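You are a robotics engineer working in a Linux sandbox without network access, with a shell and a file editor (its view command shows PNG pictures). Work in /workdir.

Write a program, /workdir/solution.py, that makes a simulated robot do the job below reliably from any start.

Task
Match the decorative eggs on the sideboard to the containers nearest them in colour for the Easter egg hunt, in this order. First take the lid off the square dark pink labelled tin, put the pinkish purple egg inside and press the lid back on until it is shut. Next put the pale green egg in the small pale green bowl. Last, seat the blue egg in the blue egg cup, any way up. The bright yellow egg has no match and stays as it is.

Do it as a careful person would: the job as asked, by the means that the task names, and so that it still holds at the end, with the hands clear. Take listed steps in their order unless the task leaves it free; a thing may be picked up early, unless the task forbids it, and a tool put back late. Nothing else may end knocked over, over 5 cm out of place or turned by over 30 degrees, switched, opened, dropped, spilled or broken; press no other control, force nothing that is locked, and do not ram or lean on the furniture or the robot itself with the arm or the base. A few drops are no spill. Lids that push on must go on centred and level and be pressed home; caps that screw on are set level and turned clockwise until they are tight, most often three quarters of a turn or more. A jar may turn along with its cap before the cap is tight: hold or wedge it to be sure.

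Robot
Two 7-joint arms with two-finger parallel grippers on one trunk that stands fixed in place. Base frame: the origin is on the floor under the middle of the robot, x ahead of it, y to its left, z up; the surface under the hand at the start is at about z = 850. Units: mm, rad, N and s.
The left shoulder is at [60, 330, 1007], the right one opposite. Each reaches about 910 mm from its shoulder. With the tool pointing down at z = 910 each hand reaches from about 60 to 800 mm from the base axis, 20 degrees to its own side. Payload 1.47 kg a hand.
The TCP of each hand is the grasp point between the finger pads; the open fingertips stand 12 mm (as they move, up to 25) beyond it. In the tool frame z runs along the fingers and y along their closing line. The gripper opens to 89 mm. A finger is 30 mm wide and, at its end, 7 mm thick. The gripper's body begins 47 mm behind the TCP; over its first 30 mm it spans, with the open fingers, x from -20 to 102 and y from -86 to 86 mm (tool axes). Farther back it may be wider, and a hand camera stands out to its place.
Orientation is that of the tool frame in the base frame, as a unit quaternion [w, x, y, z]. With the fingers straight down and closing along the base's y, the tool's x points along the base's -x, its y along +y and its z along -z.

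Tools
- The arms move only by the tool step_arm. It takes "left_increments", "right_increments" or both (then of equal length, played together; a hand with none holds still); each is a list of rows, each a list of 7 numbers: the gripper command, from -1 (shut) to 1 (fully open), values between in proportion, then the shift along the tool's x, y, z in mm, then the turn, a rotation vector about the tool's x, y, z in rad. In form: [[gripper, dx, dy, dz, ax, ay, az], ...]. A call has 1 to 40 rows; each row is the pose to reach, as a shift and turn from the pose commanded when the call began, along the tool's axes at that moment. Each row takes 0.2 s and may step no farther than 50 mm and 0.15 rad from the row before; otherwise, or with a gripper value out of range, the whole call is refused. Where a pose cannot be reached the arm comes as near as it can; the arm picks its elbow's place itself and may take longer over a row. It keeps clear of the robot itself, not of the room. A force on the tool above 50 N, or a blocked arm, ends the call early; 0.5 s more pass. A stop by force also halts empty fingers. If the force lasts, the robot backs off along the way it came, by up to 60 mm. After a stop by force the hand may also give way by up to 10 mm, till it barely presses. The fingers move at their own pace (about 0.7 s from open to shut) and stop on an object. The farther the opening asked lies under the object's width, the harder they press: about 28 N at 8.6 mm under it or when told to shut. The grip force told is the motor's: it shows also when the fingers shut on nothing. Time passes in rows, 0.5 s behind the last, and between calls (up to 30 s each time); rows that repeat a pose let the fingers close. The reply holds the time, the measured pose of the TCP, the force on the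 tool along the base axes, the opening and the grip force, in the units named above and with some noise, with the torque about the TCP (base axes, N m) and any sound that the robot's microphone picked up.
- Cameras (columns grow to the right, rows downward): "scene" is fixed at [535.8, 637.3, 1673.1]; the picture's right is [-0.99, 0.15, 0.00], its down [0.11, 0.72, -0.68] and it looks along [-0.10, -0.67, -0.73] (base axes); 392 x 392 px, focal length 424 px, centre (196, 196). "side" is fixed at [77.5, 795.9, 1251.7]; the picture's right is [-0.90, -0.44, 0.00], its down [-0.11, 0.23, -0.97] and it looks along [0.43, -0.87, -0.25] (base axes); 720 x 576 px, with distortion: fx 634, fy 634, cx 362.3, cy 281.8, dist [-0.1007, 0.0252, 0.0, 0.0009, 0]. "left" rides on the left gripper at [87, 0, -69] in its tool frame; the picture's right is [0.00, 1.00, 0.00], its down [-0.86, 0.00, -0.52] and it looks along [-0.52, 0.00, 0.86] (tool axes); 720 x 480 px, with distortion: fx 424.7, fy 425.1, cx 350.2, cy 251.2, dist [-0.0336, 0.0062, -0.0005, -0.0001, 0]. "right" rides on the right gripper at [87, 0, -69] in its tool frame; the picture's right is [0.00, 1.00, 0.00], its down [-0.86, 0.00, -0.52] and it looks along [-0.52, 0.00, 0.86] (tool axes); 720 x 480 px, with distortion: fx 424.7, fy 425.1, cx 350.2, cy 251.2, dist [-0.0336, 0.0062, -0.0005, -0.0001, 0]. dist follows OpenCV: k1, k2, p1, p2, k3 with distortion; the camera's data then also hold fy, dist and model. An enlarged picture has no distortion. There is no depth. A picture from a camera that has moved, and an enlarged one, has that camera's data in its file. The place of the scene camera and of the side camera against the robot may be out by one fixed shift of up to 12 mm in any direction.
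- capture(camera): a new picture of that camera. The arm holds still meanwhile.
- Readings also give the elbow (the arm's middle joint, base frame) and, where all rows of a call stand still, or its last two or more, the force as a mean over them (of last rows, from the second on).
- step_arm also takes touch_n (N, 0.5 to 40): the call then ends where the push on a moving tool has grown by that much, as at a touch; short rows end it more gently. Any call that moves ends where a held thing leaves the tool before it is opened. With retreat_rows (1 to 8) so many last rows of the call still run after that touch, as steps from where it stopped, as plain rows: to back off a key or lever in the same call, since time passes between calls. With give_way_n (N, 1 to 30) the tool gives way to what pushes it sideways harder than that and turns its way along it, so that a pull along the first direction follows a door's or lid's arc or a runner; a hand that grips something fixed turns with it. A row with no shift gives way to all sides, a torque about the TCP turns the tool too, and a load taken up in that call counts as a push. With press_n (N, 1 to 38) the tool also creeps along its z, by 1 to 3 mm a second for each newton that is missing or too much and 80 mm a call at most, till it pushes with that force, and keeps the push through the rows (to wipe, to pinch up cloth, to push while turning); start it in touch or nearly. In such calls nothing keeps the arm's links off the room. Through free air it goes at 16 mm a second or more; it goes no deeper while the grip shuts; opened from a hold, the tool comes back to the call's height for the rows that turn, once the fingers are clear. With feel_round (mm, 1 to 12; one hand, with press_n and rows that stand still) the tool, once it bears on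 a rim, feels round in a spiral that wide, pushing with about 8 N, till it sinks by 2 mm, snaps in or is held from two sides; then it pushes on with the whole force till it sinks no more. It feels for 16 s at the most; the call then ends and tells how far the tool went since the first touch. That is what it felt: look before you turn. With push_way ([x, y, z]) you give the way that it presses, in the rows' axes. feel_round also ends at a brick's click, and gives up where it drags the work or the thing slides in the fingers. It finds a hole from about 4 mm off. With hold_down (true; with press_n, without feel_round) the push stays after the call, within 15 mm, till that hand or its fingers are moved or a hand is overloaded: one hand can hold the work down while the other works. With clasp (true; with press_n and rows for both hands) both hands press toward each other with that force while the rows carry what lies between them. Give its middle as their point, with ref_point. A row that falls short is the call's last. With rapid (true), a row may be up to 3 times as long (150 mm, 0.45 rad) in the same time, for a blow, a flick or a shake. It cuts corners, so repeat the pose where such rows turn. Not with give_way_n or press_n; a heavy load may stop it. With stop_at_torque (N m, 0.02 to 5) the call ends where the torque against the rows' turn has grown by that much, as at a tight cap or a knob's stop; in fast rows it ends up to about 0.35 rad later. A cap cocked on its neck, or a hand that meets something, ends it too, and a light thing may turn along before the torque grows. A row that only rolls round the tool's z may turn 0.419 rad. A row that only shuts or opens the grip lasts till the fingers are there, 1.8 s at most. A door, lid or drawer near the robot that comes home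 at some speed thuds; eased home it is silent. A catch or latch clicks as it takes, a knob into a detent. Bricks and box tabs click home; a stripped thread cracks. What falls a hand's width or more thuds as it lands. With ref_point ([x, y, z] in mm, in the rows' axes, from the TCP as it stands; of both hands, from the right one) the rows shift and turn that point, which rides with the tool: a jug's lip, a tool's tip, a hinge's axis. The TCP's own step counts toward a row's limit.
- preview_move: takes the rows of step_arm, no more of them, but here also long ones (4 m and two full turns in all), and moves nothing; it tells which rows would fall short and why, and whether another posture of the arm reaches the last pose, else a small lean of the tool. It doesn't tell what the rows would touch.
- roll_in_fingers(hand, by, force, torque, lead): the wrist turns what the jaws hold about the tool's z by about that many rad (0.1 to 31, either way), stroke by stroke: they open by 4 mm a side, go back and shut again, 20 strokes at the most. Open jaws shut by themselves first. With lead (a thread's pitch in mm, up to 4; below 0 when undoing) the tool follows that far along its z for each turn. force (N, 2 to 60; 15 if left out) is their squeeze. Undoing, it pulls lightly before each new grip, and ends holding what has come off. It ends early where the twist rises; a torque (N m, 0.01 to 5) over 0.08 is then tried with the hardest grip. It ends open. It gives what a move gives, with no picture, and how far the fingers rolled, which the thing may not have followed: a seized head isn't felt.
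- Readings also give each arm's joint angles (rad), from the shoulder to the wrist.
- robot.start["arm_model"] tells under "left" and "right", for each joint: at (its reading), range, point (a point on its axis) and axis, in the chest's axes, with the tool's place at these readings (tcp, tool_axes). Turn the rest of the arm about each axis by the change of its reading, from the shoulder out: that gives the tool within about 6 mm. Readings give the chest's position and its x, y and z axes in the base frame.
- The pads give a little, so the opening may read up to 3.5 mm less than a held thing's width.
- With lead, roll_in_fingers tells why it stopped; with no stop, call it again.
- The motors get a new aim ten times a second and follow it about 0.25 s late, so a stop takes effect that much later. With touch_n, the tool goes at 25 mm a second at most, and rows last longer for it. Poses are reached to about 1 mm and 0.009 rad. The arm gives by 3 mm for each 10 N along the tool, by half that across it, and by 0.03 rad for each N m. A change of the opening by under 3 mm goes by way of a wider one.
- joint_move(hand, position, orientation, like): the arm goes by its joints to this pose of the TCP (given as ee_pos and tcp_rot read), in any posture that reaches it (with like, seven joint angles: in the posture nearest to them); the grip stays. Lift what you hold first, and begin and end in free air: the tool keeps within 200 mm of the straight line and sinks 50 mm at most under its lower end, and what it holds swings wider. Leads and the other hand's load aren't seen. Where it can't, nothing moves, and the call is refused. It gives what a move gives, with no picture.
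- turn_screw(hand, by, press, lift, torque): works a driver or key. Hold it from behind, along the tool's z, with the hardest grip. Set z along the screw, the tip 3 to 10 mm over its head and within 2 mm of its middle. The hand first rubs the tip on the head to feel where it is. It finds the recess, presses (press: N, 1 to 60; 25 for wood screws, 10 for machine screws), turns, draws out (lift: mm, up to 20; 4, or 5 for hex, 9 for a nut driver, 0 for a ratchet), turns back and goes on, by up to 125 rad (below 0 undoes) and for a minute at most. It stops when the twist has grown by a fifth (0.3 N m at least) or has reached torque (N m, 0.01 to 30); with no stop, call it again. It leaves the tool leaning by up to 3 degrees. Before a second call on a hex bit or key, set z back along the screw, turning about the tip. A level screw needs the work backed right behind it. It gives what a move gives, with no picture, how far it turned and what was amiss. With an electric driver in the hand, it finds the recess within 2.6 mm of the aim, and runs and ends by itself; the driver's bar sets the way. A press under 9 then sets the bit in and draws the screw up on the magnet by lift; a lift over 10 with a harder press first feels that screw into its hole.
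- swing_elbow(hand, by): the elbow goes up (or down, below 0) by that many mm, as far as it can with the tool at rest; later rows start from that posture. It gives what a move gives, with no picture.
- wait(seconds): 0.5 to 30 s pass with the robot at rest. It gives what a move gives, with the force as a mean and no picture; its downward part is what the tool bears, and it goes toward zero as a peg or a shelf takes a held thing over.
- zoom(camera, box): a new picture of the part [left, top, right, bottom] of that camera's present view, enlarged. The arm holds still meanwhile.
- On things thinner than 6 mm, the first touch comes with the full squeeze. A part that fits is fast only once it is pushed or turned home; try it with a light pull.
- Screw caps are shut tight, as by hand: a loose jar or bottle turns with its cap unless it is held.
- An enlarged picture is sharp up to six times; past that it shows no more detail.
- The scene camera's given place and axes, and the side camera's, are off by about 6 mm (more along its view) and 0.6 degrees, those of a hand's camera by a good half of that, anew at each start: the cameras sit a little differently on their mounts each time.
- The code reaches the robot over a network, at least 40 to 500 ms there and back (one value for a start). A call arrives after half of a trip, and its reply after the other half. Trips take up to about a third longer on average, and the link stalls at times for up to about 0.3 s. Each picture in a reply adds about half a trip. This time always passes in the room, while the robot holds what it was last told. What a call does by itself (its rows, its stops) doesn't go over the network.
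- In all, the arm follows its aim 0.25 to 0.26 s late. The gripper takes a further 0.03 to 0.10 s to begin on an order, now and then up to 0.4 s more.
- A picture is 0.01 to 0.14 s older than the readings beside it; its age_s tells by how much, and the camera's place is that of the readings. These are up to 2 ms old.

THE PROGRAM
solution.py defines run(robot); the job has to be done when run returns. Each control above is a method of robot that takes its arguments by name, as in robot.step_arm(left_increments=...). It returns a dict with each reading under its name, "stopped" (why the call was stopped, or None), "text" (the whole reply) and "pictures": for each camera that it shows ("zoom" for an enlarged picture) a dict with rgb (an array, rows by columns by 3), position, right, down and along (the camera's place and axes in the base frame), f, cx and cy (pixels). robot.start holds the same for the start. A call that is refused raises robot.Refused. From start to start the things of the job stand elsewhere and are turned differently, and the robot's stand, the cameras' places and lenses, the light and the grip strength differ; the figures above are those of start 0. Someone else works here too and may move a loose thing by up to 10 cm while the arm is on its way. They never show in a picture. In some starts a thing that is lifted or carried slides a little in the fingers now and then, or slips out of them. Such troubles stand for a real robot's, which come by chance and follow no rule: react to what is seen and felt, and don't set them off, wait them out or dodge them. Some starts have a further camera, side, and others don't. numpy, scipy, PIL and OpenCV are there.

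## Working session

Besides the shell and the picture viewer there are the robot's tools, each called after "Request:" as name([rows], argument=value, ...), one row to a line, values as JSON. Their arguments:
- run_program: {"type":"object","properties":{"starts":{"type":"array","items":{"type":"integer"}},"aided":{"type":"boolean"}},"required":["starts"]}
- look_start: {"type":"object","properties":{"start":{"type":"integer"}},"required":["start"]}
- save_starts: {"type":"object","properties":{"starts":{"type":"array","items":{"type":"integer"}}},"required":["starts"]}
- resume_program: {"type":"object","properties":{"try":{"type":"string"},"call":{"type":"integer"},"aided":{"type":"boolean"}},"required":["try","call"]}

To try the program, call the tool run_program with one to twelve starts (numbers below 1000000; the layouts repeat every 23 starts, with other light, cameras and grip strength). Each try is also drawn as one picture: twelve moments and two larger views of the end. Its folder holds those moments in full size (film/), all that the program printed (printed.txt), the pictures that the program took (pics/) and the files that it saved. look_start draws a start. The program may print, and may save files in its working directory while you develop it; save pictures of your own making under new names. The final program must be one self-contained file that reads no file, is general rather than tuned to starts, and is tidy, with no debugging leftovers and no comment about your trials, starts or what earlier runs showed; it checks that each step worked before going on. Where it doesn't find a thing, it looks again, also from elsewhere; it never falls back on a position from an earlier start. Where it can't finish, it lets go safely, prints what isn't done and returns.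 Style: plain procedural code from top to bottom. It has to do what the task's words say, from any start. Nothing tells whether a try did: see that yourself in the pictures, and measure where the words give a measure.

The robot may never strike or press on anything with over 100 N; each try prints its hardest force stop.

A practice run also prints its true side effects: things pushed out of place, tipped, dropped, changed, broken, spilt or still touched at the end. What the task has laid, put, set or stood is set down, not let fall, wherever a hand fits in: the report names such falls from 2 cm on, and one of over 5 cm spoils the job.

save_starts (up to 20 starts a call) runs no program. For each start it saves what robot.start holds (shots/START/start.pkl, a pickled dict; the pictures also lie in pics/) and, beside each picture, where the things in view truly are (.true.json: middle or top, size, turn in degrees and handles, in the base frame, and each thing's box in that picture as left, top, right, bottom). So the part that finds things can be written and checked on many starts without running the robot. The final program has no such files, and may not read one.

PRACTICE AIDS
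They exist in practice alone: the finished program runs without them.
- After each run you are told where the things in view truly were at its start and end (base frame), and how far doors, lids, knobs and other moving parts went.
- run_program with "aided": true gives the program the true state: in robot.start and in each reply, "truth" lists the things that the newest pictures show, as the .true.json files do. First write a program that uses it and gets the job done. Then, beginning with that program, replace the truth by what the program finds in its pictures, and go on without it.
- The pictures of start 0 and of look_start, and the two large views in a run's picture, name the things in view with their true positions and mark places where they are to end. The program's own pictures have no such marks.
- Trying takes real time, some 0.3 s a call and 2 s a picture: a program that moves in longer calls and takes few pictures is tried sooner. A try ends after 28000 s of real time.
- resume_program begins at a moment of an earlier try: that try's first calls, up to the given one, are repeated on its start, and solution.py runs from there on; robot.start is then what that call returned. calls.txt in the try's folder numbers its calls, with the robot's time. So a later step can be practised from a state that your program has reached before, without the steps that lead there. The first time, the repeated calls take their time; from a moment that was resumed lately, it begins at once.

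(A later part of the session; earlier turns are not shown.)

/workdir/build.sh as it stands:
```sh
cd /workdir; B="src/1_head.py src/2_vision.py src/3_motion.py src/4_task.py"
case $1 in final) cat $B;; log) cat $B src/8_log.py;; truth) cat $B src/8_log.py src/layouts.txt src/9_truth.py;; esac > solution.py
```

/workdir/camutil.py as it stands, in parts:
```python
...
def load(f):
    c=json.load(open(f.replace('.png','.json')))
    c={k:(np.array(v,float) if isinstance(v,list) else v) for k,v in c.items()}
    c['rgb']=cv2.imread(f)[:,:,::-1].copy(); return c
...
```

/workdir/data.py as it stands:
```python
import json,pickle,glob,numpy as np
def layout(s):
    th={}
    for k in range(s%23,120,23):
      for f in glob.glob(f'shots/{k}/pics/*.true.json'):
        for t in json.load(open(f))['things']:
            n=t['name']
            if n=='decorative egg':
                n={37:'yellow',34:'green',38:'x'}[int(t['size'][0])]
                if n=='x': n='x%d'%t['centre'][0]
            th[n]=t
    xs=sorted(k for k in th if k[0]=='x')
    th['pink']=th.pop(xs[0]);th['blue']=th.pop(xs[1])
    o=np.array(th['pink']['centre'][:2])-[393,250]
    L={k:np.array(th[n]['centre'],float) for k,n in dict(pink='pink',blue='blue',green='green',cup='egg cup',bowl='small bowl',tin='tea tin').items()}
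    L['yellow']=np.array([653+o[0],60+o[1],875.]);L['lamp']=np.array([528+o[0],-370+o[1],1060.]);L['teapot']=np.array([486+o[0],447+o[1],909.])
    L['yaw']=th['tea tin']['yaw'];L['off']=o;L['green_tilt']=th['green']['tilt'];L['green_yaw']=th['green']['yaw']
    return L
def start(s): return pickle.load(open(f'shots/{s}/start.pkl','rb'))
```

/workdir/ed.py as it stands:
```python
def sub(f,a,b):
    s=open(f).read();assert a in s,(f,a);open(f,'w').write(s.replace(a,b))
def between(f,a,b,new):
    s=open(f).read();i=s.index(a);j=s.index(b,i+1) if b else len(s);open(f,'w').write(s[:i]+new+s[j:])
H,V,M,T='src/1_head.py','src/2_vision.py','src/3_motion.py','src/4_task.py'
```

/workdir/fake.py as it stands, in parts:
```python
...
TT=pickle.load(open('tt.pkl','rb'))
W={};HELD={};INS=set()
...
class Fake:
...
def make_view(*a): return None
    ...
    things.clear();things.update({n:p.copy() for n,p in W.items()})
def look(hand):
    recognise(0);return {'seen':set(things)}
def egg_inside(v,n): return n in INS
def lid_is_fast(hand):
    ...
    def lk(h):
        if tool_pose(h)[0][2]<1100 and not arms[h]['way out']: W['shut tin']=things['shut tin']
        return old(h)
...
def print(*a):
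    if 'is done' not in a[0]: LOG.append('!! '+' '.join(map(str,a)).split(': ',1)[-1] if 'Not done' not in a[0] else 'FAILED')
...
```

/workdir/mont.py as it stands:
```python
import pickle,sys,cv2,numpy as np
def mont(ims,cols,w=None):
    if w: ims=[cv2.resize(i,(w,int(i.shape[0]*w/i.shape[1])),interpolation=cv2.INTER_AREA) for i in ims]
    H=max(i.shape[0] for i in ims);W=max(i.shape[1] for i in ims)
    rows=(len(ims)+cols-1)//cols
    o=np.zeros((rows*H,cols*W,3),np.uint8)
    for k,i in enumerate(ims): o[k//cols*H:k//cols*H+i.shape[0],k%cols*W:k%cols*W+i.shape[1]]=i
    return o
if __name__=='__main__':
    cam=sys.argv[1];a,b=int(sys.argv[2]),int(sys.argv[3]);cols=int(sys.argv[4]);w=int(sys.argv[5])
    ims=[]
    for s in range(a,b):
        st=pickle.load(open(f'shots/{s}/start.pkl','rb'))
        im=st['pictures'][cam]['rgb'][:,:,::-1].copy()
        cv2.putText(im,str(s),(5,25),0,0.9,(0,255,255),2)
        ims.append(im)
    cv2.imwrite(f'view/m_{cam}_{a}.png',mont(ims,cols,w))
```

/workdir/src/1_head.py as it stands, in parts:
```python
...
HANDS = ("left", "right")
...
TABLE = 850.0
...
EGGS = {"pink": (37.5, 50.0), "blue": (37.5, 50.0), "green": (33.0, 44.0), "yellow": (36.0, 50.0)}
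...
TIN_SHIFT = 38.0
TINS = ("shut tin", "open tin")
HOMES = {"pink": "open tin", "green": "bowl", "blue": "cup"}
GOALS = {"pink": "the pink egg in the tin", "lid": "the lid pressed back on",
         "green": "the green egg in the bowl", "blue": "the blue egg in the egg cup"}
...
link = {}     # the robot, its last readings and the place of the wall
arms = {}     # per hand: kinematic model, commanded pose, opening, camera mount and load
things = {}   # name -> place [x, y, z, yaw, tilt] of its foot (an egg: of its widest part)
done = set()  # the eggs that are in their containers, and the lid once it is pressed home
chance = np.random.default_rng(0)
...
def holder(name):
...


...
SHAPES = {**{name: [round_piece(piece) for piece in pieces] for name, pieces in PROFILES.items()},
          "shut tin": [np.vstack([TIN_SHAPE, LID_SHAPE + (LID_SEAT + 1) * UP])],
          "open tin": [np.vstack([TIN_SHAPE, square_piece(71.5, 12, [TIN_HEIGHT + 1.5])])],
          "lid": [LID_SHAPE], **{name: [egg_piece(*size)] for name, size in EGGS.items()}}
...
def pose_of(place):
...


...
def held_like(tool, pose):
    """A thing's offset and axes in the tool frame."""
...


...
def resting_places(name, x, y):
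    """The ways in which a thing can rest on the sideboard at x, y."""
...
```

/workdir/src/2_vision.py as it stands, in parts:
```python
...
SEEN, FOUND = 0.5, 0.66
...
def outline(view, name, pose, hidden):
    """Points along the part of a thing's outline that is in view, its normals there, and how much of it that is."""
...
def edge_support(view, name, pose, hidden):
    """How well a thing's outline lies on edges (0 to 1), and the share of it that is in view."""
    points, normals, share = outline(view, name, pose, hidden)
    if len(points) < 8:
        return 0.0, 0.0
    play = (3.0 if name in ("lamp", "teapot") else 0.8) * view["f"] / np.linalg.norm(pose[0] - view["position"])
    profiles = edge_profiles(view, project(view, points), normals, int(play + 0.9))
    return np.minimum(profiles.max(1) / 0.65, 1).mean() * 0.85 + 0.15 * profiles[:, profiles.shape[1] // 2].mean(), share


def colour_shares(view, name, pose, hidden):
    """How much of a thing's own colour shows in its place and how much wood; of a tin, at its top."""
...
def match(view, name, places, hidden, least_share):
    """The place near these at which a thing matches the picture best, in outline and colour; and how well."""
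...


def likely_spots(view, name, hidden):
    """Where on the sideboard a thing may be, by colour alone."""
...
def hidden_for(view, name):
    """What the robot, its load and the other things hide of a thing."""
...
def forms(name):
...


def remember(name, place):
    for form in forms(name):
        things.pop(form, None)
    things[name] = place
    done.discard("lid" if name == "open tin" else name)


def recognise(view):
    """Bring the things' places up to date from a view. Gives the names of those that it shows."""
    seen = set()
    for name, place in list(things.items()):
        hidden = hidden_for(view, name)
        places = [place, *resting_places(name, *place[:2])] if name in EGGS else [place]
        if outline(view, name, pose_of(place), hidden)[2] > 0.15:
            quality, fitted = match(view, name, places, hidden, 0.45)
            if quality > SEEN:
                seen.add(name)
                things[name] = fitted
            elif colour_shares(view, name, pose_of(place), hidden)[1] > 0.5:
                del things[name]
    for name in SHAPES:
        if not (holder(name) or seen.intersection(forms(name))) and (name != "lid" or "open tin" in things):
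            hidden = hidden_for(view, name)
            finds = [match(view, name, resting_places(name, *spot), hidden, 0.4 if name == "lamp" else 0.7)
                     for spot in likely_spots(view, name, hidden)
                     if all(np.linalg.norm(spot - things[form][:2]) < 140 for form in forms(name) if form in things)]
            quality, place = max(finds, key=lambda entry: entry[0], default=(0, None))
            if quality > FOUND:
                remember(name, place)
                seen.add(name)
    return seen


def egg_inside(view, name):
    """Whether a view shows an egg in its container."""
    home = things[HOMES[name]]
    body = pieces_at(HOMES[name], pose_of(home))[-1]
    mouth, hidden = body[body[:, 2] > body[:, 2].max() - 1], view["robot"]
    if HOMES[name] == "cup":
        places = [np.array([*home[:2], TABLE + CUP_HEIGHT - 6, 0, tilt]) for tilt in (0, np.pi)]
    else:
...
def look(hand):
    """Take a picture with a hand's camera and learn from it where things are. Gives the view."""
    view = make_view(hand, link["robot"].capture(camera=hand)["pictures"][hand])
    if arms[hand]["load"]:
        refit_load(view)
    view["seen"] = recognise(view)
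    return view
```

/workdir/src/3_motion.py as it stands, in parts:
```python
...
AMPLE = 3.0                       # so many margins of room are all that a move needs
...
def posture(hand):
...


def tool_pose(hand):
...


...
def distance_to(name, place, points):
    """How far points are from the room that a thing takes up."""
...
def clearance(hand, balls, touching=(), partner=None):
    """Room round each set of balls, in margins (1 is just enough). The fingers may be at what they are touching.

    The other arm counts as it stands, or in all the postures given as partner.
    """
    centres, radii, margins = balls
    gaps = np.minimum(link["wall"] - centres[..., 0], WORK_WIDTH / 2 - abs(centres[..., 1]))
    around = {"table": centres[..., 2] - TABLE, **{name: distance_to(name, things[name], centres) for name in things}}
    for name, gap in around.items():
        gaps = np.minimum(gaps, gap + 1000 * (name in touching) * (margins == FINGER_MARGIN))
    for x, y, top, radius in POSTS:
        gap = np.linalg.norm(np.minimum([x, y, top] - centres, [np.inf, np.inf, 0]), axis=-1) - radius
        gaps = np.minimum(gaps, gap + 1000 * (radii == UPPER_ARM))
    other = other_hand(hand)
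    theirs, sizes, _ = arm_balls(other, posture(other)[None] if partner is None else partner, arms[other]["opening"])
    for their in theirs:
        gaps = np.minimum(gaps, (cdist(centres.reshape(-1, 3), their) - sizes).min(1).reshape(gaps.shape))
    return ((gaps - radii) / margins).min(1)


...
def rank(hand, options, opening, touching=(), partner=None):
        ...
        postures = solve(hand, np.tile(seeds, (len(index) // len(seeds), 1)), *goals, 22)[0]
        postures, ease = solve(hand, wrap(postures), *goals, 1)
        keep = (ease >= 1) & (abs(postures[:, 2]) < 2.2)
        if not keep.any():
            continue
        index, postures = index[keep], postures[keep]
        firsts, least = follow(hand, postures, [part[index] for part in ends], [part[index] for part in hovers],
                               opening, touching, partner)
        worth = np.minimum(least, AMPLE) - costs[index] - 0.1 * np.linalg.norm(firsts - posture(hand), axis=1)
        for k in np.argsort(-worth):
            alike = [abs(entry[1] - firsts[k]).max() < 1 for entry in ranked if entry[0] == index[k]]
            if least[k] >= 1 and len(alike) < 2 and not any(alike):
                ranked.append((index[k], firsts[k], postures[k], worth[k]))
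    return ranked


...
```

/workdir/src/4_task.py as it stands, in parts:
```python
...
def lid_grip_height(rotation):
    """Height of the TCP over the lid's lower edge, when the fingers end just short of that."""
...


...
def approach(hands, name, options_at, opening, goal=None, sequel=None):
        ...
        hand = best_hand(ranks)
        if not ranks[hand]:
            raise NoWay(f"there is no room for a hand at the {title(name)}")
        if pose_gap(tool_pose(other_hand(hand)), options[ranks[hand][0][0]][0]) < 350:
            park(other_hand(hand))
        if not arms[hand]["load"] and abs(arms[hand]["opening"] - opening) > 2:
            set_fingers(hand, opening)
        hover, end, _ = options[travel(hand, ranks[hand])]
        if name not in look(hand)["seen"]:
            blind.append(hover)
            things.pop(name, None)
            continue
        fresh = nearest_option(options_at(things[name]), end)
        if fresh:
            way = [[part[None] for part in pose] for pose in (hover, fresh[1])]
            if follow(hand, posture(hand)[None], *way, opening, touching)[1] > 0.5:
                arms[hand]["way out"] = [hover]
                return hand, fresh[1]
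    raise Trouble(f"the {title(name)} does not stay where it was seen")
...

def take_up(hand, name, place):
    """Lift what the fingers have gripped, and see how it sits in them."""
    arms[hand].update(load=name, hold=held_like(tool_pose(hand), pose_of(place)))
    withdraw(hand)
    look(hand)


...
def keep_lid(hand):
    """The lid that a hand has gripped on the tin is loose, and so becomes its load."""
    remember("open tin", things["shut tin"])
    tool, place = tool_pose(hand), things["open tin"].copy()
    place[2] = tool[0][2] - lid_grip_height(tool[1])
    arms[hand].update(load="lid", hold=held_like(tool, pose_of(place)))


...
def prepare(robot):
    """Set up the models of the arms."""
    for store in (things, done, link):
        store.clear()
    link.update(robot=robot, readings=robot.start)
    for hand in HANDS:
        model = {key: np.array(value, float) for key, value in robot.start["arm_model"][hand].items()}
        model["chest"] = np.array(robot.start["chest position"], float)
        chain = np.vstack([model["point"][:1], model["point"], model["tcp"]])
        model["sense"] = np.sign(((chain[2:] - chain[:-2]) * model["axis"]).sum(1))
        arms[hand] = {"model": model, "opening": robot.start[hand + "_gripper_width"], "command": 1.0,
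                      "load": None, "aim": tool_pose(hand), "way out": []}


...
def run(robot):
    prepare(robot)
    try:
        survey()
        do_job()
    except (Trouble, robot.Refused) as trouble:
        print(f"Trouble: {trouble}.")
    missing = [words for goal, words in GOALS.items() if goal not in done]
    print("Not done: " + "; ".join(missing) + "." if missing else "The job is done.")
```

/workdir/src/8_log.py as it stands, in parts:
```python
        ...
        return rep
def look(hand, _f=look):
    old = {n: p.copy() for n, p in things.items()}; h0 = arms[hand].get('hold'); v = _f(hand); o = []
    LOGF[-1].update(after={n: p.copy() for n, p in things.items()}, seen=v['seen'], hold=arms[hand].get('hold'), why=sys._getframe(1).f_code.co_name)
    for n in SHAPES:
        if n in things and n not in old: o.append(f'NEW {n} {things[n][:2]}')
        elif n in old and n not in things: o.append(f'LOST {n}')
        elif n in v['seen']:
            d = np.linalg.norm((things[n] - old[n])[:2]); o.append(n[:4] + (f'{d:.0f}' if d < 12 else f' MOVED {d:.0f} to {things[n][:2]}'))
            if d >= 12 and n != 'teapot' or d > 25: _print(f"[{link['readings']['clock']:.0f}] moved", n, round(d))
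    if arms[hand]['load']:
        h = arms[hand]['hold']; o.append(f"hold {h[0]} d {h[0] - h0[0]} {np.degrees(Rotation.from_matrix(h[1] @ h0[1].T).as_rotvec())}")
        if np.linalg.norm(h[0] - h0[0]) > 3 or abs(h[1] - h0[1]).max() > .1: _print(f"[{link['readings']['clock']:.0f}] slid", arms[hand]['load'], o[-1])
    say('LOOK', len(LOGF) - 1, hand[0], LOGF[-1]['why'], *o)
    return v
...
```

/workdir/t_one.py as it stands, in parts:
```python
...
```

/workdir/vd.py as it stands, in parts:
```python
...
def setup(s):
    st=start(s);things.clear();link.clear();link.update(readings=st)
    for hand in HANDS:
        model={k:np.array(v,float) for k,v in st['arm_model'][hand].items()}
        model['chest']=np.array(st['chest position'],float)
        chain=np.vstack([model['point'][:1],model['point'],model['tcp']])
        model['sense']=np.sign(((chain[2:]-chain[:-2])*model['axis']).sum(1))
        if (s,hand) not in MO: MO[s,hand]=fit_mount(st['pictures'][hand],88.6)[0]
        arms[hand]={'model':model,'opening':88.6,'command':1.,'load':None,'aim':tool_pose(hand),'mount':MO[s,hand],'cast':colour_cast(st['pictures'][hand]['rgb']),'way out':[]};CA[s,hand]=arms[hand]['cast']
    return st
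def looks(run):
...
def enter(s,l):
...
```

```bash
cd /workdir && grep -h STRAYED runs/02*/log.txt runs/018*/log.txt; grep -h REFUSED runs/02*/log.txt runs/018*/log.txt | cut -c1-200; python - <<'E'
from ed import *
between(V,'def remember','def egg_inside','''def remember(name, place):
    for form in forms(name):
        things.pop(form, None)
        missing.pop(form, None)
    things[name] = place
    done.discard("lid" if name == "open tin" else name)


def lose(name):
    if name in things:
        missing[name] = things.pop(name)


def check_place(view, name, aimed_at):
    """Whether a view shows a thing where it was. A clear view, or one aimed at it, makes its place more exact."""
    place, hidden = things[name], hidden_for(view, name)
    share = outline(view, name, pose_of(place), hidden)[2]
    if share < 0.15:
        return False
    places = [place, *resting_places(name, *place[:2])] if name in EGGS else [place]
    quality, fitted = match(view, name, places, hidden, 0.45)
    if quality < SEEN:
        if share > 0.5 and name not in ORNAMENTS and colour_shares(view, name, pose_of(place), hidden)[1] > 0.5:
            lose(name)
        return False
    telling = np.linalg.norm(place[:3] - view["position"]) < 550 or np.linalg.norm((fitted - place)[:2]) > 12
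    if aimed_at or quality > FOUND and share > 0.7 and telling:
        things[name] = fitted
    return True


def recognise(view, target=None):
    """Bring the things' places up to date from a view. Gives the names of those that it shows."""
    seen = {name for name in list(things) if check_place(view, name, name == target)}
    for name in SHAPES:
        if not (holder(name) or seen.intersection(forms(name))) and (name != "lid" or "open tin" in things):
            hidden = hidden_for(view, name)
            finds = [match(view, name, resting_places(name, *spot), hidden, 0.4 if name == "lamp" else 0.7)
                     for spot in likely_spots(view, name, hidden)
                     if all(np.linalg.norm(spot - things[form][:2]) < 140 for form in forms(name) if form in things)]
            quality, place = max(finds, key=lambda entry: entry[0], default=(0, None))
            if quality > FOUND:
                remember(name, place)
                seen.add(name)
    return seen


''')
sub(V,'def look(hand):','def look(hand, target=None):')
sub(V,'view["seen"] = recognise(view)','view["seen"] = recognise(view, target)')
sub(H,'TINS = ("shut tin", "open tin")\n','TINS = ("shut tin", "open tin")\nORNAMENTS = ("lamp", "teapot")\n')
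sub(V,'(3.0 if name in ("lamp", "teapot") else 0.8)','(3.0 if name in ORNAMENTS else 0.8)')
sub(H,'done = set()','missing = {}  # name -> last place of a thing that was not seen there again; the arms still keep clear of it\ndone = set()')
sub(M,'''    around = {"table": centres[..., 2] - TABLE, **{name: distance_to(name, things[name], centres) for name in things}}
    for name, gap in around.items():''','''    around = [(name, distance_to(name, place, centres)) for name, place in {**missing, **things}.items()]
    for name, gap in around + [("table", centres[..., 2] - TABLE)]:''')
sub(T,'''        if name not in look(hand)["seen"]:
            blind.append(hover)
            things.pop(name, None)''','''        if name not in look(hand, name)["seen"]:
            blind.append(hover)
            lose(name)''')
sub(T,'''    look(hand)
    option = nearest''','''    look(hand, home)
    option = nearest''')
sub(T,'for store in (things, done, link):','for store in (things, missing, done, link):')
sub(T,'''    missing = [words for goal, words in GOALS.items() if goal not in done]
    print("Not done: " + "; ".join(missing) + "." if missing else "The job is done.")''','''    left = [words for goal, words in GOALS.items() if goal not in done]
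    print("Not done: " + "; ".join(left) + "." if left else "The job is done.")''')
sub('src/8_log.py','def look(hand, _f=look):','def look(hand, target=None, _f=look):')
sub('src/8_log.py','v = _f(hand); o = []','v = _f(hand, target); o = []')
sub('src/8_log.py',"why=sys._getframe(1).f_code.co_name)","why=sys._getframe(1).f_code.co_name, target=target)")
E
cat fake.py; cat fk_all.sh
```

```text
  76.8 STRAYED [2.3, -0.98, -0.39, 1.58, -0.5, 2.44, -1.47] [1.23, -0.7, -0.26, 1.66, -0.2, 2.15, -2.22]
 132.4 STRAYED [2.37, -1.0, -0.38, 1.57, -0.52, 2.47, -1.41] [1.23, -0.7, -0.26, 1.66, -0.2, 2.15, -2.22]
  73.3 STRAYED [2.26, -0.96, -0.39, 1.58, -0.5, 2.42, -1.5] [1.23, -0.69, -0.26, 1.65, -0.2, 2.15, -2.22]
"""kinematic stand-in robot for planner and recovery tests"""
import sys,time,pickle
exec(''.join(open('src/'+f).read() for f in('1_head.py','2_vision.py','3_motion.py','4_task.py')))
from data import *
np.set_printoptions(precision=2,suppress=True,linewidth=170)
TT=pickle.load(open('tt.pkl','rb'))
W={};HELD={};INS=set()
def free_near(n,p0,lo,hi):
    for _ in range(200):
        p=p0.copy();p[:2]+=G.uniform(lo,hi)*heading(G.uniform(0,7))[:2];p[3]+=G.uniform(-1,1)*(1 if n not in EGGS else 3)
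        r=BULK[n][0][0]
        if link['wall']-460+r+10<p[0]<link['wall']-r-5 and all(distance_to(m,W[m],np.array([*p[:2],865]))>r+15 for m in W if m!=n): return p
    return p0
def lie(n,c): return np.array([*c[:2],850+EGGS[n][0]/2,0,np.pi/2]) if n in EGGS else np.array([*c[:2],850,0,0.])
class Fake:
    class Refused(Exception): pass
    def __init__(s,n): s.start=start(n);s.r=dict(s.start);s.r['stopped']=None;s.n=0;s.hops=0;s.slip=JIT and G.random()<.4 and G.integers(1,14)
    def wait(s,seconds): pass
    def put(s,h,q):
        p,R=kinematics(h,q[None])[:2];x,y,z,w=Rotation.from_matrix(R[0]).as_quat()
        s.r=dict(s.r);s.r.update({h+'_joint angles':q,h+'_ee_pos':p[0],h+'_tcp_rot':[w,x,y,z],h+'_contact_force':[0,0,0],'stopped':None});s.n+=1;return s.r
    def joint_move(s,hand,position,orientation,like):
        s.hops+=1;n=arms[hand]['load']
        if n and s.slip:
            s.slip-=1
            if not s.slip: W[n]=free_near(n,lie(n,position),20,150);s.r[hand+'_gripper_width']=20;LOG.append(f'[slip {n} {W[n][:2].round()}]')
        return s.put(hand,np.array(like))
    def step_arm(s,**k):
        h='left' if 'left_increments' in k else 'right';rows=np.array(k[h+'_increments']);p,R=tool_pose(h);q=posture(h)[None];stop=None
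        if k.get('touch_n',0)>5 or k.get('touch_n')==2 and sys._getframe(3).f_code.co_name=='lay_down': rows[:,1:]*=.5 if k['touch_n']==2 else .25;stop='touch'
        for r in rows: q,e=solve(h,q,p+R@r[1:4],R@turn(r[4:]),5)
        if e[0]<.4: LOG.append(f'low ease {e[0]:.1f}')
        w=(rows[-1,0]+1)*44.5
        if sys._getframe(2).f_code.co_name=='set_fingers':
            if w<s.r[h+'_gripper_width']:
              for n,pl in W.items():
                if np.linalg.norm(pl[:2]-p[:2])<45 and p[2]<975 and (n in EGGS or n in('shut tin','lid')): w=max(w,EGGS[n][0] if n in EGGS else 82 if p[2]>950 or n=='lid' else 74)
            s.r[h+'_gripper_width']=w
        r=s.put(h,q[0]);r['stopped']=stop;return r
def fit_mount(*a): return 0,1
def colour_cast(*a): return 0
def make_view(*a): return None
def find_wall(v): return TT[S%23][1]
def recognise(v):
    things.clear();things.update({n:p.copy() for n,p in W.items()})
def look(hand):
    recognise(0);return {'seen':set(things)}
def egg_inside(v,n): return n in INS
def lid_is_fast(hand):
    if "pink" not in INS: return False
    W["shut tin"]=W.pop("open tin");return True
def take_up(hand,name,place,f=take_up): del W[name];f(hand,name,place)
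def grip_tin(*a,f=grip_tin): f(*a);W['open tin']=W.pop('shut tin')
def set_fingers(hand,o,f=set_fingers):
    n=arms[hand]['load'];p,R=tool_pose(hand)
    if n:
        c=p+R@arms[hand]['hold'][0];A=R@arms[hand]['hold'][1]
        if n in EGGS and np.linalg.norm(c[:2]-W[HOMES[n]][:2])<5: INS.add(n)
        elif c[2]<890:
            W[n]=lie(n,c);W[n][3]=np.arctan2(A[1,0],A[0,0]) if n=='lid' else np.arctan2(A[1,2],A[0,2]);LOG.append(f'laid {n[0]}')
        elif n!='lid': LOG.append('DROPPED')
    return f(hand,o)
def make_room(n,f=make_room):
    LOG.append('ROOM');g=globals();old=g['look']
    def lk(h):
        if tool_pose(h)[0][2]<1100 and not arms[h]['way out']: W['shut tin']=things['shut tin']
        return old(h)
    g['look']=lk
    try: f(n)
    finally: g['look']=old
def approach(hands,name,*a,f=approach,**k):
    global MOVE
    if name==MOVE: W[name]=free_near(name,W[name],50,100);LOG.append(f'[moved {name} {W[name][:2].round()}]');MOVE=None
    hand,end=f(hands,name,*a,**k);R=end[1];h=np.cross(R[:,1],UP)
    az=np.degrees(np.arctan2(-h[1],-h[0]));pitch=np.degrees(np.arctan2(-R[2,2],R[2,0]))
    LOG.append(f'{name[:2]}:{hand[0]}{az:.0f}/{pitch:.0f}'+('s' if name=='cup' and np.linalg.norm(arms[hand]['aim'][0]-end[0])<80 else ''));return hand,end
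import builtins
def print(*a):
    if 'is done' not in a[0]: LOG.append('!! '+' '.join(map(str,a)).split(': ',1)[-1] if 'Not done' not in a[0] else 'FAILED')
if __name__=='__main__':
    JIT=int(sys.argv[1])
    for S in (map(int,sys.argv[2:]) if sys.argv[2:] else range(23)):
        G=np.random.default_rng(S+1000*JIT);W.clear();INS.clear();W.update({n:p.copy() for n,p in TT[S%23][0].items()})
        MOVE=G.choice(['pink','blue','green','cup','bowl','shut tin']) if JIT else None
        LOG=[];t=time.time();r=Fake(S);run(r);builtins.print(S,f'{time.time()-t:.0f}s',r.n,r.hops,*LOG,flush=True)
export OMP_NUM_THREADS=1; python3 fake.py $1 $(seq 0 11) > /tmp/a.txt 2>&1 & python3 fake.py $1 $(seq 12 22) > /tmp/b.txt 2>&1; wait; cat /tmp/a.txt /tmp/b.txt | cut -c1-330
```

```bash
cd /workdir && python - <<'E'
import pickle,glob,numpy as np
np.set_printoptions(precision=2,suppress=True,linewidth=190)
Q={'left':[],'right':[]}
for f in glob.glob('runs/0[12]*/looks.pkl'):
    for l in pickle.load(open(f,'rb')):
        for h in Q: Q[h].append(l['readings'][h+'_joint angles'])
for h in Q:
    q=np.unique(np.array(Q[h]).round(2),axis=0);print(h,len(q));print(np.percentile(q,[0,1,50,99,100],axis=0));print(q[np.argsort(-q[:,0])[:5]])
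print(pickle.load(open('shots/0/start.pkl','rb'))['arm_model']['right']['range'])
E
grep -B3 -A2 STRAYED runs/02*/log.txt runs/018*/log.txt | cut -c1-170
```

```text
left 458
[[-1.7  -1.11 -1.42  1.03 -2.25  0.46 -2.68]
 [-0.79 -0.95 -0.92  1.13 -1.37  0.62 -2.67]
 [ 0.65  0.18 -0.1   1.66  0.01  1.46 -1.62]
 [ 2.23  0.81  1.29  2.67  1.55  2.41  2.57]
 [ 2.44  0.97  1.58  2.84  1.99  2.65  2.59]]
[[ 2.44 -1.02 -0.37  1.56 -0.53  2.5  -1.34]
 [ 2.31 -0.98 -0.38  1.58 -0.51  2.44 -1.46]
 [ 2.26 -0.96 -0.39  1.58 -0.49  2.42 -1.51]
 [ 2.25 -0.96 -0.39  1.58 -0.49  2.42 -1.51]
 [ 2.24 -0.91 -1.42  2.17 -0.25  0.46 -0.83]]
right 471
[[-1.72 -0.98 -2.08  1.01 -2.55 -0.87 -2.74]
 [-0.39 -0.91 -1.89  1.09 -1.6   0.59 -2.67]
 [ 1.07 -0.28 -0.38  1.87 -0.09  1.33 -1.44]
 [ 2.29  1.1   0.63  2.69  1.11  2.35  2.66]
 [ 2.62  1.55  1.88  2.78  1.85  2.44  2.68]]
[[ 2.62 -0.75 -1.86  1.65 -0.74  1.31 -1.31]
 [ 2.62 -0.76 -1.86  1.65 -0.74  1.32 -1.3 ]
 [ 2.35 -0.5  -1.42  2.17 -0.56  1.13 -2.44]
 [ 2.35 -0.5  -1.42  2.17 -0.56  1.12 -2.44]
 [ 2.3  -0.98 -0.39  1.57 -0.5   2.44 -1.47]]
[[-3.05433, 3.05433], [-2.02458, 2.05949], [-3.05433, 3.05433], [-0.05236, 3.15905], [-3.05433, 3.05433], [-1.65806, 3.10669], [-3.05433, 3.05433]]
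runs/020_start6/log.txt-  71.7 34 park r [ 328.4   14.2 1113.4] e [-0.  -0.   0.2] F [-0.9 -0.1  0.3] w 88.6
runs/020_start6/log.txt-  73.9 35 park r [ 203.7  -85.3 1244.4] e [-0.3  0.2  0.2] F [ 0.   0.4 -0.2] w 88.6
runs/020_start6/log.txt-  76.8 36 park r [ 229.5 -229.8 1269.5] e [-0.5  0.2 -0.5] F [-0.4  0.2  0.3] w 88.6
runs/020_start6/log.txt:  76.8 STRAYED [2.3, -0.98, -0.39, 1.58, -0.5, 2.44, -1.47] [1.23, -0.7, -0.26, 1.66, -0.2, 2.15, -2.22]
runs/020_start6/log.txt-  76.8 LOOK 5 l overview bowl1 teap1 cup3 lid3 pink3 blue5 gree5 yell4
runs/020_start6/log.txt-  76.8 LOOK 6 r overview lamp0 cup3 open2 lid3 pink3 blue4 yell4
--
runs/021_start14/log.txt- 125.0 INSIDE pink True
runs/021_start14/log.txt- 128.8 59 park r [ 295.9 -119.2 1185.5] e [-0.3  0.6  0.3] F [0.3 0.1 0.1] w 42.1
runs/021_start14/log.txt- 132.4 60 park r [ 229.8 -229.9 1269.9] e [-0.2  0.1 -0.1] F [ 0.2 -0.5  0.3] w 42.1
runs/021_start14/log.txt: 132.4 STRAYED [2.37, -1.0, -0.38, 1.57, -0.52, 2.47, -1.41] [1.23, -0.7, -0.26, 1.66, -0.2, 2.15, -2.22]
runs/021_start14/log.txt- 132.4 LOOK 12 l overview bowl1 teap0 cup1 lid5 blue6
runs/021_start14/log.txt- 132.4 LOOK 13 r overview bowl1 lamp1 cup1 open3 lid4 blue1 gree3
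--
runs/021_start21/log.txt-  68.8 40 park r [ 316.3   19.4 1014.4] e [0.  0.  0.5] F [ 0.4 -0.1  0.9] w 88.5
runs/021_start21/log.txt-  70.7 41 park r [ 185.1  -58.5 1173.1] e [-0.4  0.1  0. ] F [-0.1  0.2  0.4] w 88.5
runs/021_start21/log.txt-  73.3 42 park r [ 230.1 -229.7 1270.4] e [0.1 0.3 0.4] F [-0.3  0.3 -0.3] w 88.5
runs/021_start21/log.txt:  73.3 STRAYED [2.26, -0.96, -0.39, 1.58, -0.5, 2.42, -1.5] [1.23, -0.69, -0.26, 1.65, -0.2, 2.15, -2.22]
runs/021_start21/log.txt-  73.3 LOOK 5 l overview bowl5 teap0 open6 lid4 pink0 blue1 gree3 yell6
runs/021_start21/log.txt-  73.3 LOOK 6 r overview bowl4 lamp0 cup0 open7 lid4 pink1 blue2 gree3 yell10
```

```bash
cd /workdir && python - <<'E'
from ed import *
sub(M,'''        worth = np.minimum(least, AMPLE) - costs[index] - 0.1 * np.linalg.norm(firsts - posture(hand), axis=1)
''','''        effort = 0.1 * np.linalg.norm(firsts - posture(hand), axis=1) + np.maximum(firsts[:, 0] - 1.8, 0)
        worth = np.minimum(least, AMPLE) - costs[index] - effort
''')
sub(T,'''def take_up(hand, name, place):
    """Lift what the fingers have gripped, and see how it sits in them."""
    arms[hand].update(load=name, hold=held_like(tool_pose(hand), pose_of(place)))
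''','''def take_hold(hand, name, place):
    """What the fingers have gripped, and so centred between them, becomes the hand's load."""
    offset, axes = held_like((tool_pose(hand)[0], arms[hand]["aim"][1]), pose_of(place))
    arms[hand].update(load=name, hold=(offset * [1, 0, 1], axes))


def take_up(hand, name, place):
    """Lift what the fingers have gripped, and see how it sits in them."""
    take_hold(hand, name, place)
''')
sub(T,'''    tool, place = tool_pose(hand), things["open tin"].copy()
    place[2] = tool[0][2] - lid_grip_height(tool[1])
    arms[hand].update(load="lid", hold=held_like(tool, pose_of(place)))
''','''    (position, rotation), place = tool_pose(hand), things["open tin"].copy()
    place[2] = position[2] - lid_grip_height(rotation)
    take_hold(hand, "lid", place)
''')
sub('fake.py','def recognise(v):','def recognise(v,t=None):')
sub('fake.py','    things.clear();things.update({n:p.copy() for n,p in W.items()})','    things.clear();missing.clear();things.update({n:p.copy() for n,p in W.items()})')
sub('fake.py','def look(hand):','def look(hand,t=None):')
sub('fake.py','def lk(h):','def lk(h,t=None):')
sub('vd.py','things.clear();link.clear()','things.clear();missing.clear();link.clear()')
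sub('vd.py','things.clear();things.update','things.clear();missing.clear();things.update')
E
cat > t_replay.py <<'E'
exec(open('vd.py').read())
# replay a run's looks with the present code; errors of the map against the truth (lid: against the log's truth)
E={}
for run in sys.argv[1:]:
    s,L=looks(run);st=setup(s);TR=TT[s%23][0];link['wall']=L[0]['link']['wall']
    for h in HANDS[::-1]: recognise(make_view(h,st['pictures'][h]))
    mine={n:p.copy() for n,p in things.items()}
    for i,l in enumerate(L):
        if 'after' not in l: continue
        enter(s,l)
        for n in list(things):
            for f in forms(n):
                if f in mine: things[n]=mine[f]
        if l.get('hold') is not None: arms[l['hand']]['hold']=l['hold']
        v=make_view(l['hand'],l['pic']);tg=l.get('target')
        if 'target' not in l and l['why'] in('approach','set_egg_in') and l['seen']: tg=min(l['seen'],key=lambda n:np.linalg.norm((l['after'][n][:3]-v['tool'][0])[:2]))
        old=set(things);seen=recognise(v,tg);mine={n:p.copy() for n,p in things.items()}
        if old-set(things): print(run,i,'lost',old-set(things))
        if set(things)!=set(l['after']): print(run,i,'differs',set(things)^set(l['after']))
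        for n in things:
            if n=='lid':
                t=[t for t in l.get('truth') or [] if t['name']=='lid']
                if t and n in seen: E.setdefault(n+'*'*(n==tg),[]).append((np.linalg.norm(things[n][:2]-t[0]['centre'][:2]),run,i))
            else: E.setdefault(n+'*'*(n==tg),[]).append((np.linalg.norm((things[n]-TR['shut tin' if n in TINS else n])[:2]),run,i))
for n in sorted(E): print(n,len(E[n]),np.percentile([e[0] for e in E[n]],[50,90,99]),max(E[n]))
E
export OMP_NUM_THREADS=1; (python t_replay.py 021_start8 021_start11 021_start13 021_start14 021_start15 021_start16 > /tmp/r1.txt &  python t_replay.py 021_start17 021_start18 021_start19 021_start20 021_start21 021_start22 > /tmp/r2.txt; wait); cat /tmp/r1.txt /tmp/r2.txt
```

```text
021_start8 10 differs {'lamp'}
021_start11 37 lost {'shut tin'}
021_start11 38 lost {'open tin'}
blue 168 [1.49 3.88 4.02] (np.float64(4.022920492998203), '021_start14', 26)
blue* 6 [2.72 4.12 4.91] (np.float64(4.993613757612743), '021_start14', 27)
bowl 197 [3.32 6.05 7.03] (np.float64(7.428697095219144), '021_start14', 27)
bowl* 19 [1.94 2.81 4.47] (np.float64(4.807776335551223), '021_start8', 30)
cup 203 [1.41 2.48 2.48] (np.float64(2.482081166641652), '021_start8', 26)
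cup* 13 [1.09 1.93 2.01] (np.float64(2.0095396322282246), '021_start14', 31)
green 126 [1.23 3.25 4.02] (np.float64(4.015629484466709), '021_start14', 8)
green* 6 [0.48 1.36 1.46] (np.float64(1.4726766528064172), '021_start14', 20)
lamp 212 [2.83 4.94 6.68] (np.float64(6.6831722497637385), '021_start11', 45)
lamp* 2 [5.35 6.42 6.66] (np.float64(6.6831722497637385), '021_start11', 36)
lid 19 [1.2  2.14 2.23] (np.float64(2.246914151482685), '021_start16', 11)
lid* 7 [1.18 1.66 1.68] (np.float64(1.681723195344201), '021_start11', 14)
open tin 66 [1.76 2.43 2.83] (np.float64(2.8266807690471705), '021_start16', 8)
open tin* 25 [1.74 2.43 2.77] (np.float64(2.7875760402598124), '021_start8', 9)
pink 42 [1.95 3.   3.  ] (np.float64(2.9976844268683247), '021_start14', 6)
pink* 6 [0.88 1.77 1.85] (np.float64(1.8619695594663954), '021_start11', 7)
shut tin 117 [2.63 3.79 4.33] (np.float64(4.429324993220091), '021_start15', 32)
shut tin* 8 [1.35 3.11 4.3 ] (np.float64(4.429324993220091), '021_start15', 30)
teapot 216 [4.46 7.27 7.27] (np.float64(7.27112411105209), '021_start13', 33)
yellow 216 [1.88 3.12 4.12] (np.float64(4.1162896853088995), '021_start14', 19)
021_start22 14 differs {'lamp'}
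blue 157 [1.03 2.67 2.67] (np.float64(3.138213702517165), '021_start21', 20)
blue* 5 [2.51 3.31 3.78] (np.float64(3.826721944345372), '021_start21', 27)
bowl 176 [2.32 5.76 5.76] (np.float64(5.764423495734973), '021_start18', 21)
bowl* 16 [1.57 2.07 2.33] (np.float64(2.3338866521159476), '021_start21', 22)
cup 180 [0.92 2.09 2.61] (np.float64(2.6060545775059225), '021_start18', 8)
cup* 12 [0.52 1.01 1.24] (np.float64(1.2715170229161625), '021_start20', 29)
green 122 [1.52 2.98 2.98] (np.float64(2.9762277684898066), '021_start20', 19)
green* 5 [0.56 0.96 1.07] (np.float64(1.0830579583699254), '021_start21', 20)
lamp 185 [2.3  3.34 3.34] (np.float64(3.3423906327774224), '021_start21', 33)
lid 18 [1.25 1.95 1.97] (np.float64(1.9744909537250412), '021_start21', 11)
lid* 6 [0.94 1.29 1.43] (np.float64(1.442242942694274), '021_start17', 14)
open tin 64 [1.52 2.34 3.04] (np.float64(3.041417981288543), '021_start17', 5)
open tin* 25 [1.21 2.22 2.69] (np.float64(2.736914271989613), '021_start17', 16)
pink 42 [1.36 3.01 3.03] (np.float64(3.0306966931842445), '021_start18', 4)
pink* 6 [1.07 1.59 1.97] (np.float64(2.010650911841595), '021_start21', 7)
shut tin 97 [1.76 2.11 5.08] (np.float64(5.078370999702341), '021_start21', 1)
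shut tin* 6 [1.24 2.06 2.46] (np.float64(2.5088750675667844), '021_start17', 2)
teapot 192 [3.38 5.86 5.86] (np.float64(5.864799220280846), '021_start22', 21)
yellow 192 [2.33 8.47 8.47] (np.float64(8.468778557650316), '021_start21', 33)
```

```bash
cd /workdir && grep "LOOK\|PRINT\|INSIDE" runs/021_start11/log.txt | tail -22 | cut -c1-200; python t_one.py "shut tin" 021_start11:37 021_start11:36; cp view/one.jpg view/a.jpg;  python t_one.py "open tin" 021_start11:37 021_start11:38; python -c "
import cv2,numpy as np
cv2.imwrite('view/one.jpg',np.vstack([cv2.imread('view/a.jpg'),cv2.imread('view/one.jpg')]))"
```

```text
 387.8 LOOK 28 l approach bowl5 yell3 hold [-1.3  0.  13.6] d [-1.6 -0.   0. ] [-0. -0. -0.]
 392.1 LOOK 29 l set_egg_in bowl1 yell2 hold [-0.2  0.  13.6] d [ 1.1 -0.   0. ] [-0.  0. -0.]
 403.1 LOOK 30 l set_egg_in bowl1 yell1
 403.1 INSIDE green True
 408.7 LOOK 31 l overview bowl6 teap1 shut2 blue3
 408.7 LOOK 32 r overview bowl3 lamp0 cup0 shut2 blue3
 422.9 LOOK 33 l approach bowl1 teap MOVED 14 to [528.2 439.6] blue0
 433.0 LOOK 34 l take_up bowl1 hold [-0.2  0.  13.4] d [-0.4  1.1  0.6] [ 1.  -5.6  0.8]
 438.7 LOOK 35 l approach cup2 hold [-2.2  0.  13.4] d [-2.  0.  0.] [ 0.  0. -0.]
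 444.4 LOOK 36 l set_egg_in lamp5 hold [-2.   0.  13.4] d [0.2 0.  0. ] [ 0. -0.  0.]
 456.2 LOOK 37 l set_egg_in cup1 LOST shut tin NEW open tin [ 481.7 -124.5]
 456.2 INSIDE blue True
 461.6 LOOK 38 l overview bowl3 teap MOVED 14 to [538.  449.9] NEW shut tin [ 481.  -124.3] LOST open tin
 461.6 LOOK 39 r overview bowl3 lamp5 cup2 shut2
 461.6 LOOK 40 l overview bowl3 teap0 shut2
 461.6 LOOK 41 r overview bowl3 lamp0 cup0 shut2
 473.8 LOOK 42 r approach lamp3 shut2
 494.6 LOOK 43 r shut_tin lamp0 shut0
 499.4 LOOK 44 l overview bowl3 teap0 shut1
 499.4 LOOK 45 r overview bowl3 lamp3 cup1 shut2
 499.4 PRINT The job is done.
 499.4 PRINT cpu 56 calls 246 taps 34
021_start11:37 q 0.00 [-0.74  0.    0.    0.09  0.  ] support/share [0.68 0.86] own/wood [0. 0.]
021_start11:36 q 0.06 [ 1.07  1.12  0.   -0.01  0.  ] support/share [0.6  1.35] own/wood [0.1 0. ]
021_start11:37 q 0.70 [-0.05  0.06  0.   -0.03  0.  ] support/share [0.69 0.86] own/wood [1. 0.]
021_start11:38 q 0.00 [ 2.52 -2.91  0.   -0.1   0.  ] support/share [0.9  0.99] own/wood [0. 0.]
```

View /workdir/view/one.jpg

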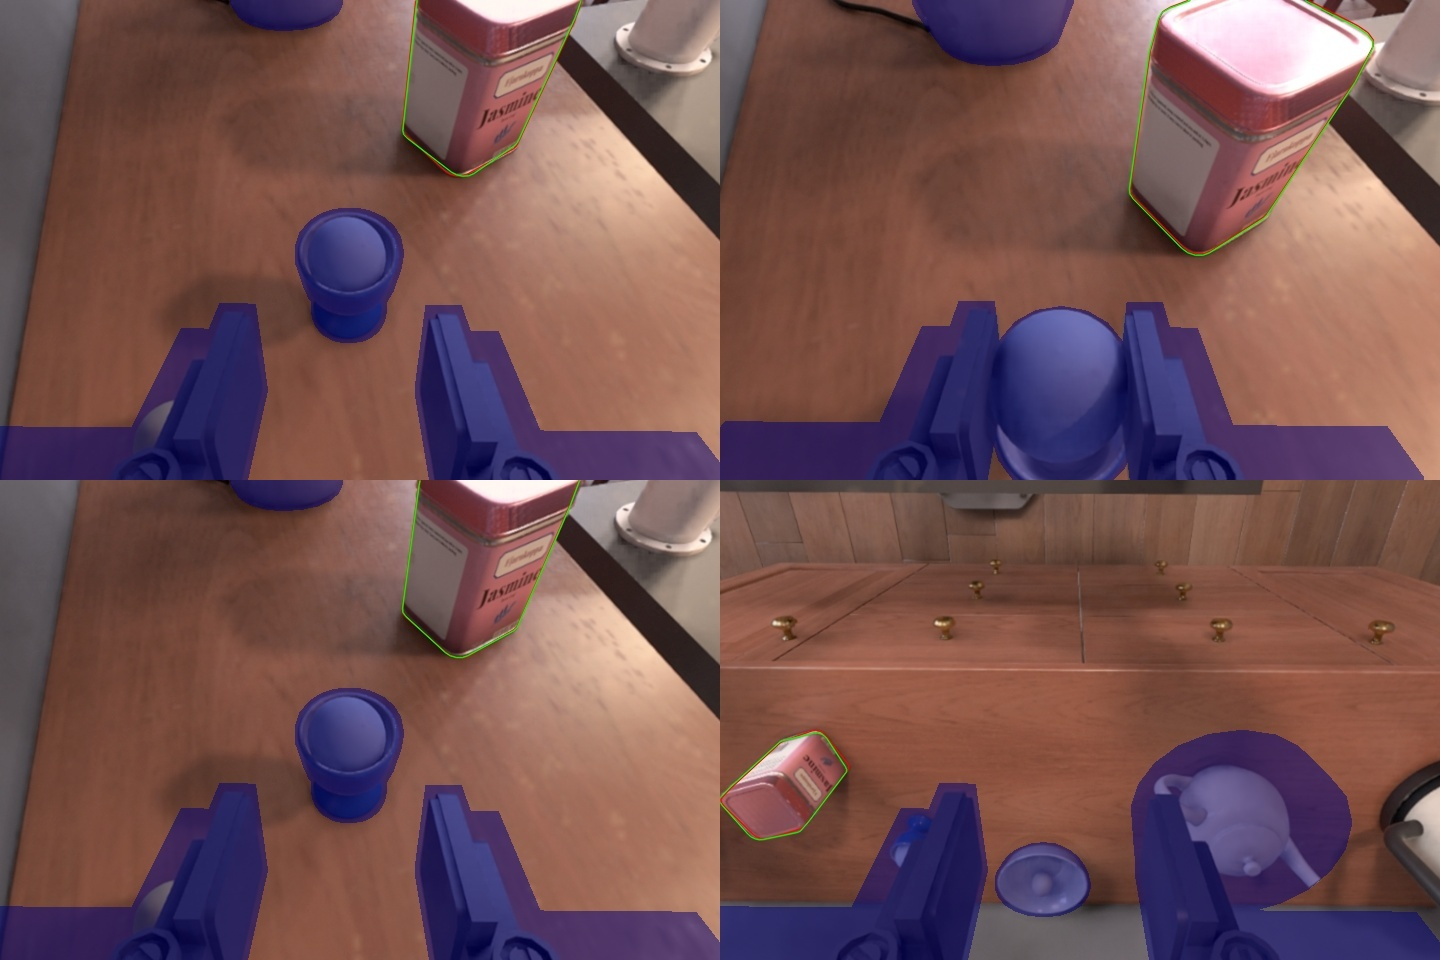

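```bash
cd /workdir && python - <<'E'
exec(open('vd.py').read())
o=[]
for run in sorted(os.listdir('runs')):
    if run[:3] not in('018','020','021'): continue
    s,L=looks(run)
    for h in HANDS:
        mx=np.max([cv2.blur(l['pic']['rgb'],(5,5)).reshape(-1,3).max(0) for l in L if l['hand']==h] or [[0,0,0]],axis=0);o.append(mx)
print(np.array(o).T)
E
```

```text
[[255 255 251 234 255 255 255 247 255 255 255 255 255 255 255 255 255 255 255 255 255 255 255 255 255 255 255 255 255 255 255 255 255 255 255 247 255 255 255 255 255 255 255 255]
 [255 255 243 241 255 255 255 237 255 255 255 255 255 244 255 255 255 255 255 255 255 255 255 255 255 255 255 255 255 255 255 255 255 255 255 250 255 255 255 255 250 255 255 255]
 [255 255 237 243 255 255 255 234 255 255 255 255 255 249 255 255 255 255 255 255 255 255 255 255 255 255 255 255 255 255 255 255 255 255 255 255 255 255 255 255 251 255 255 255]]
```

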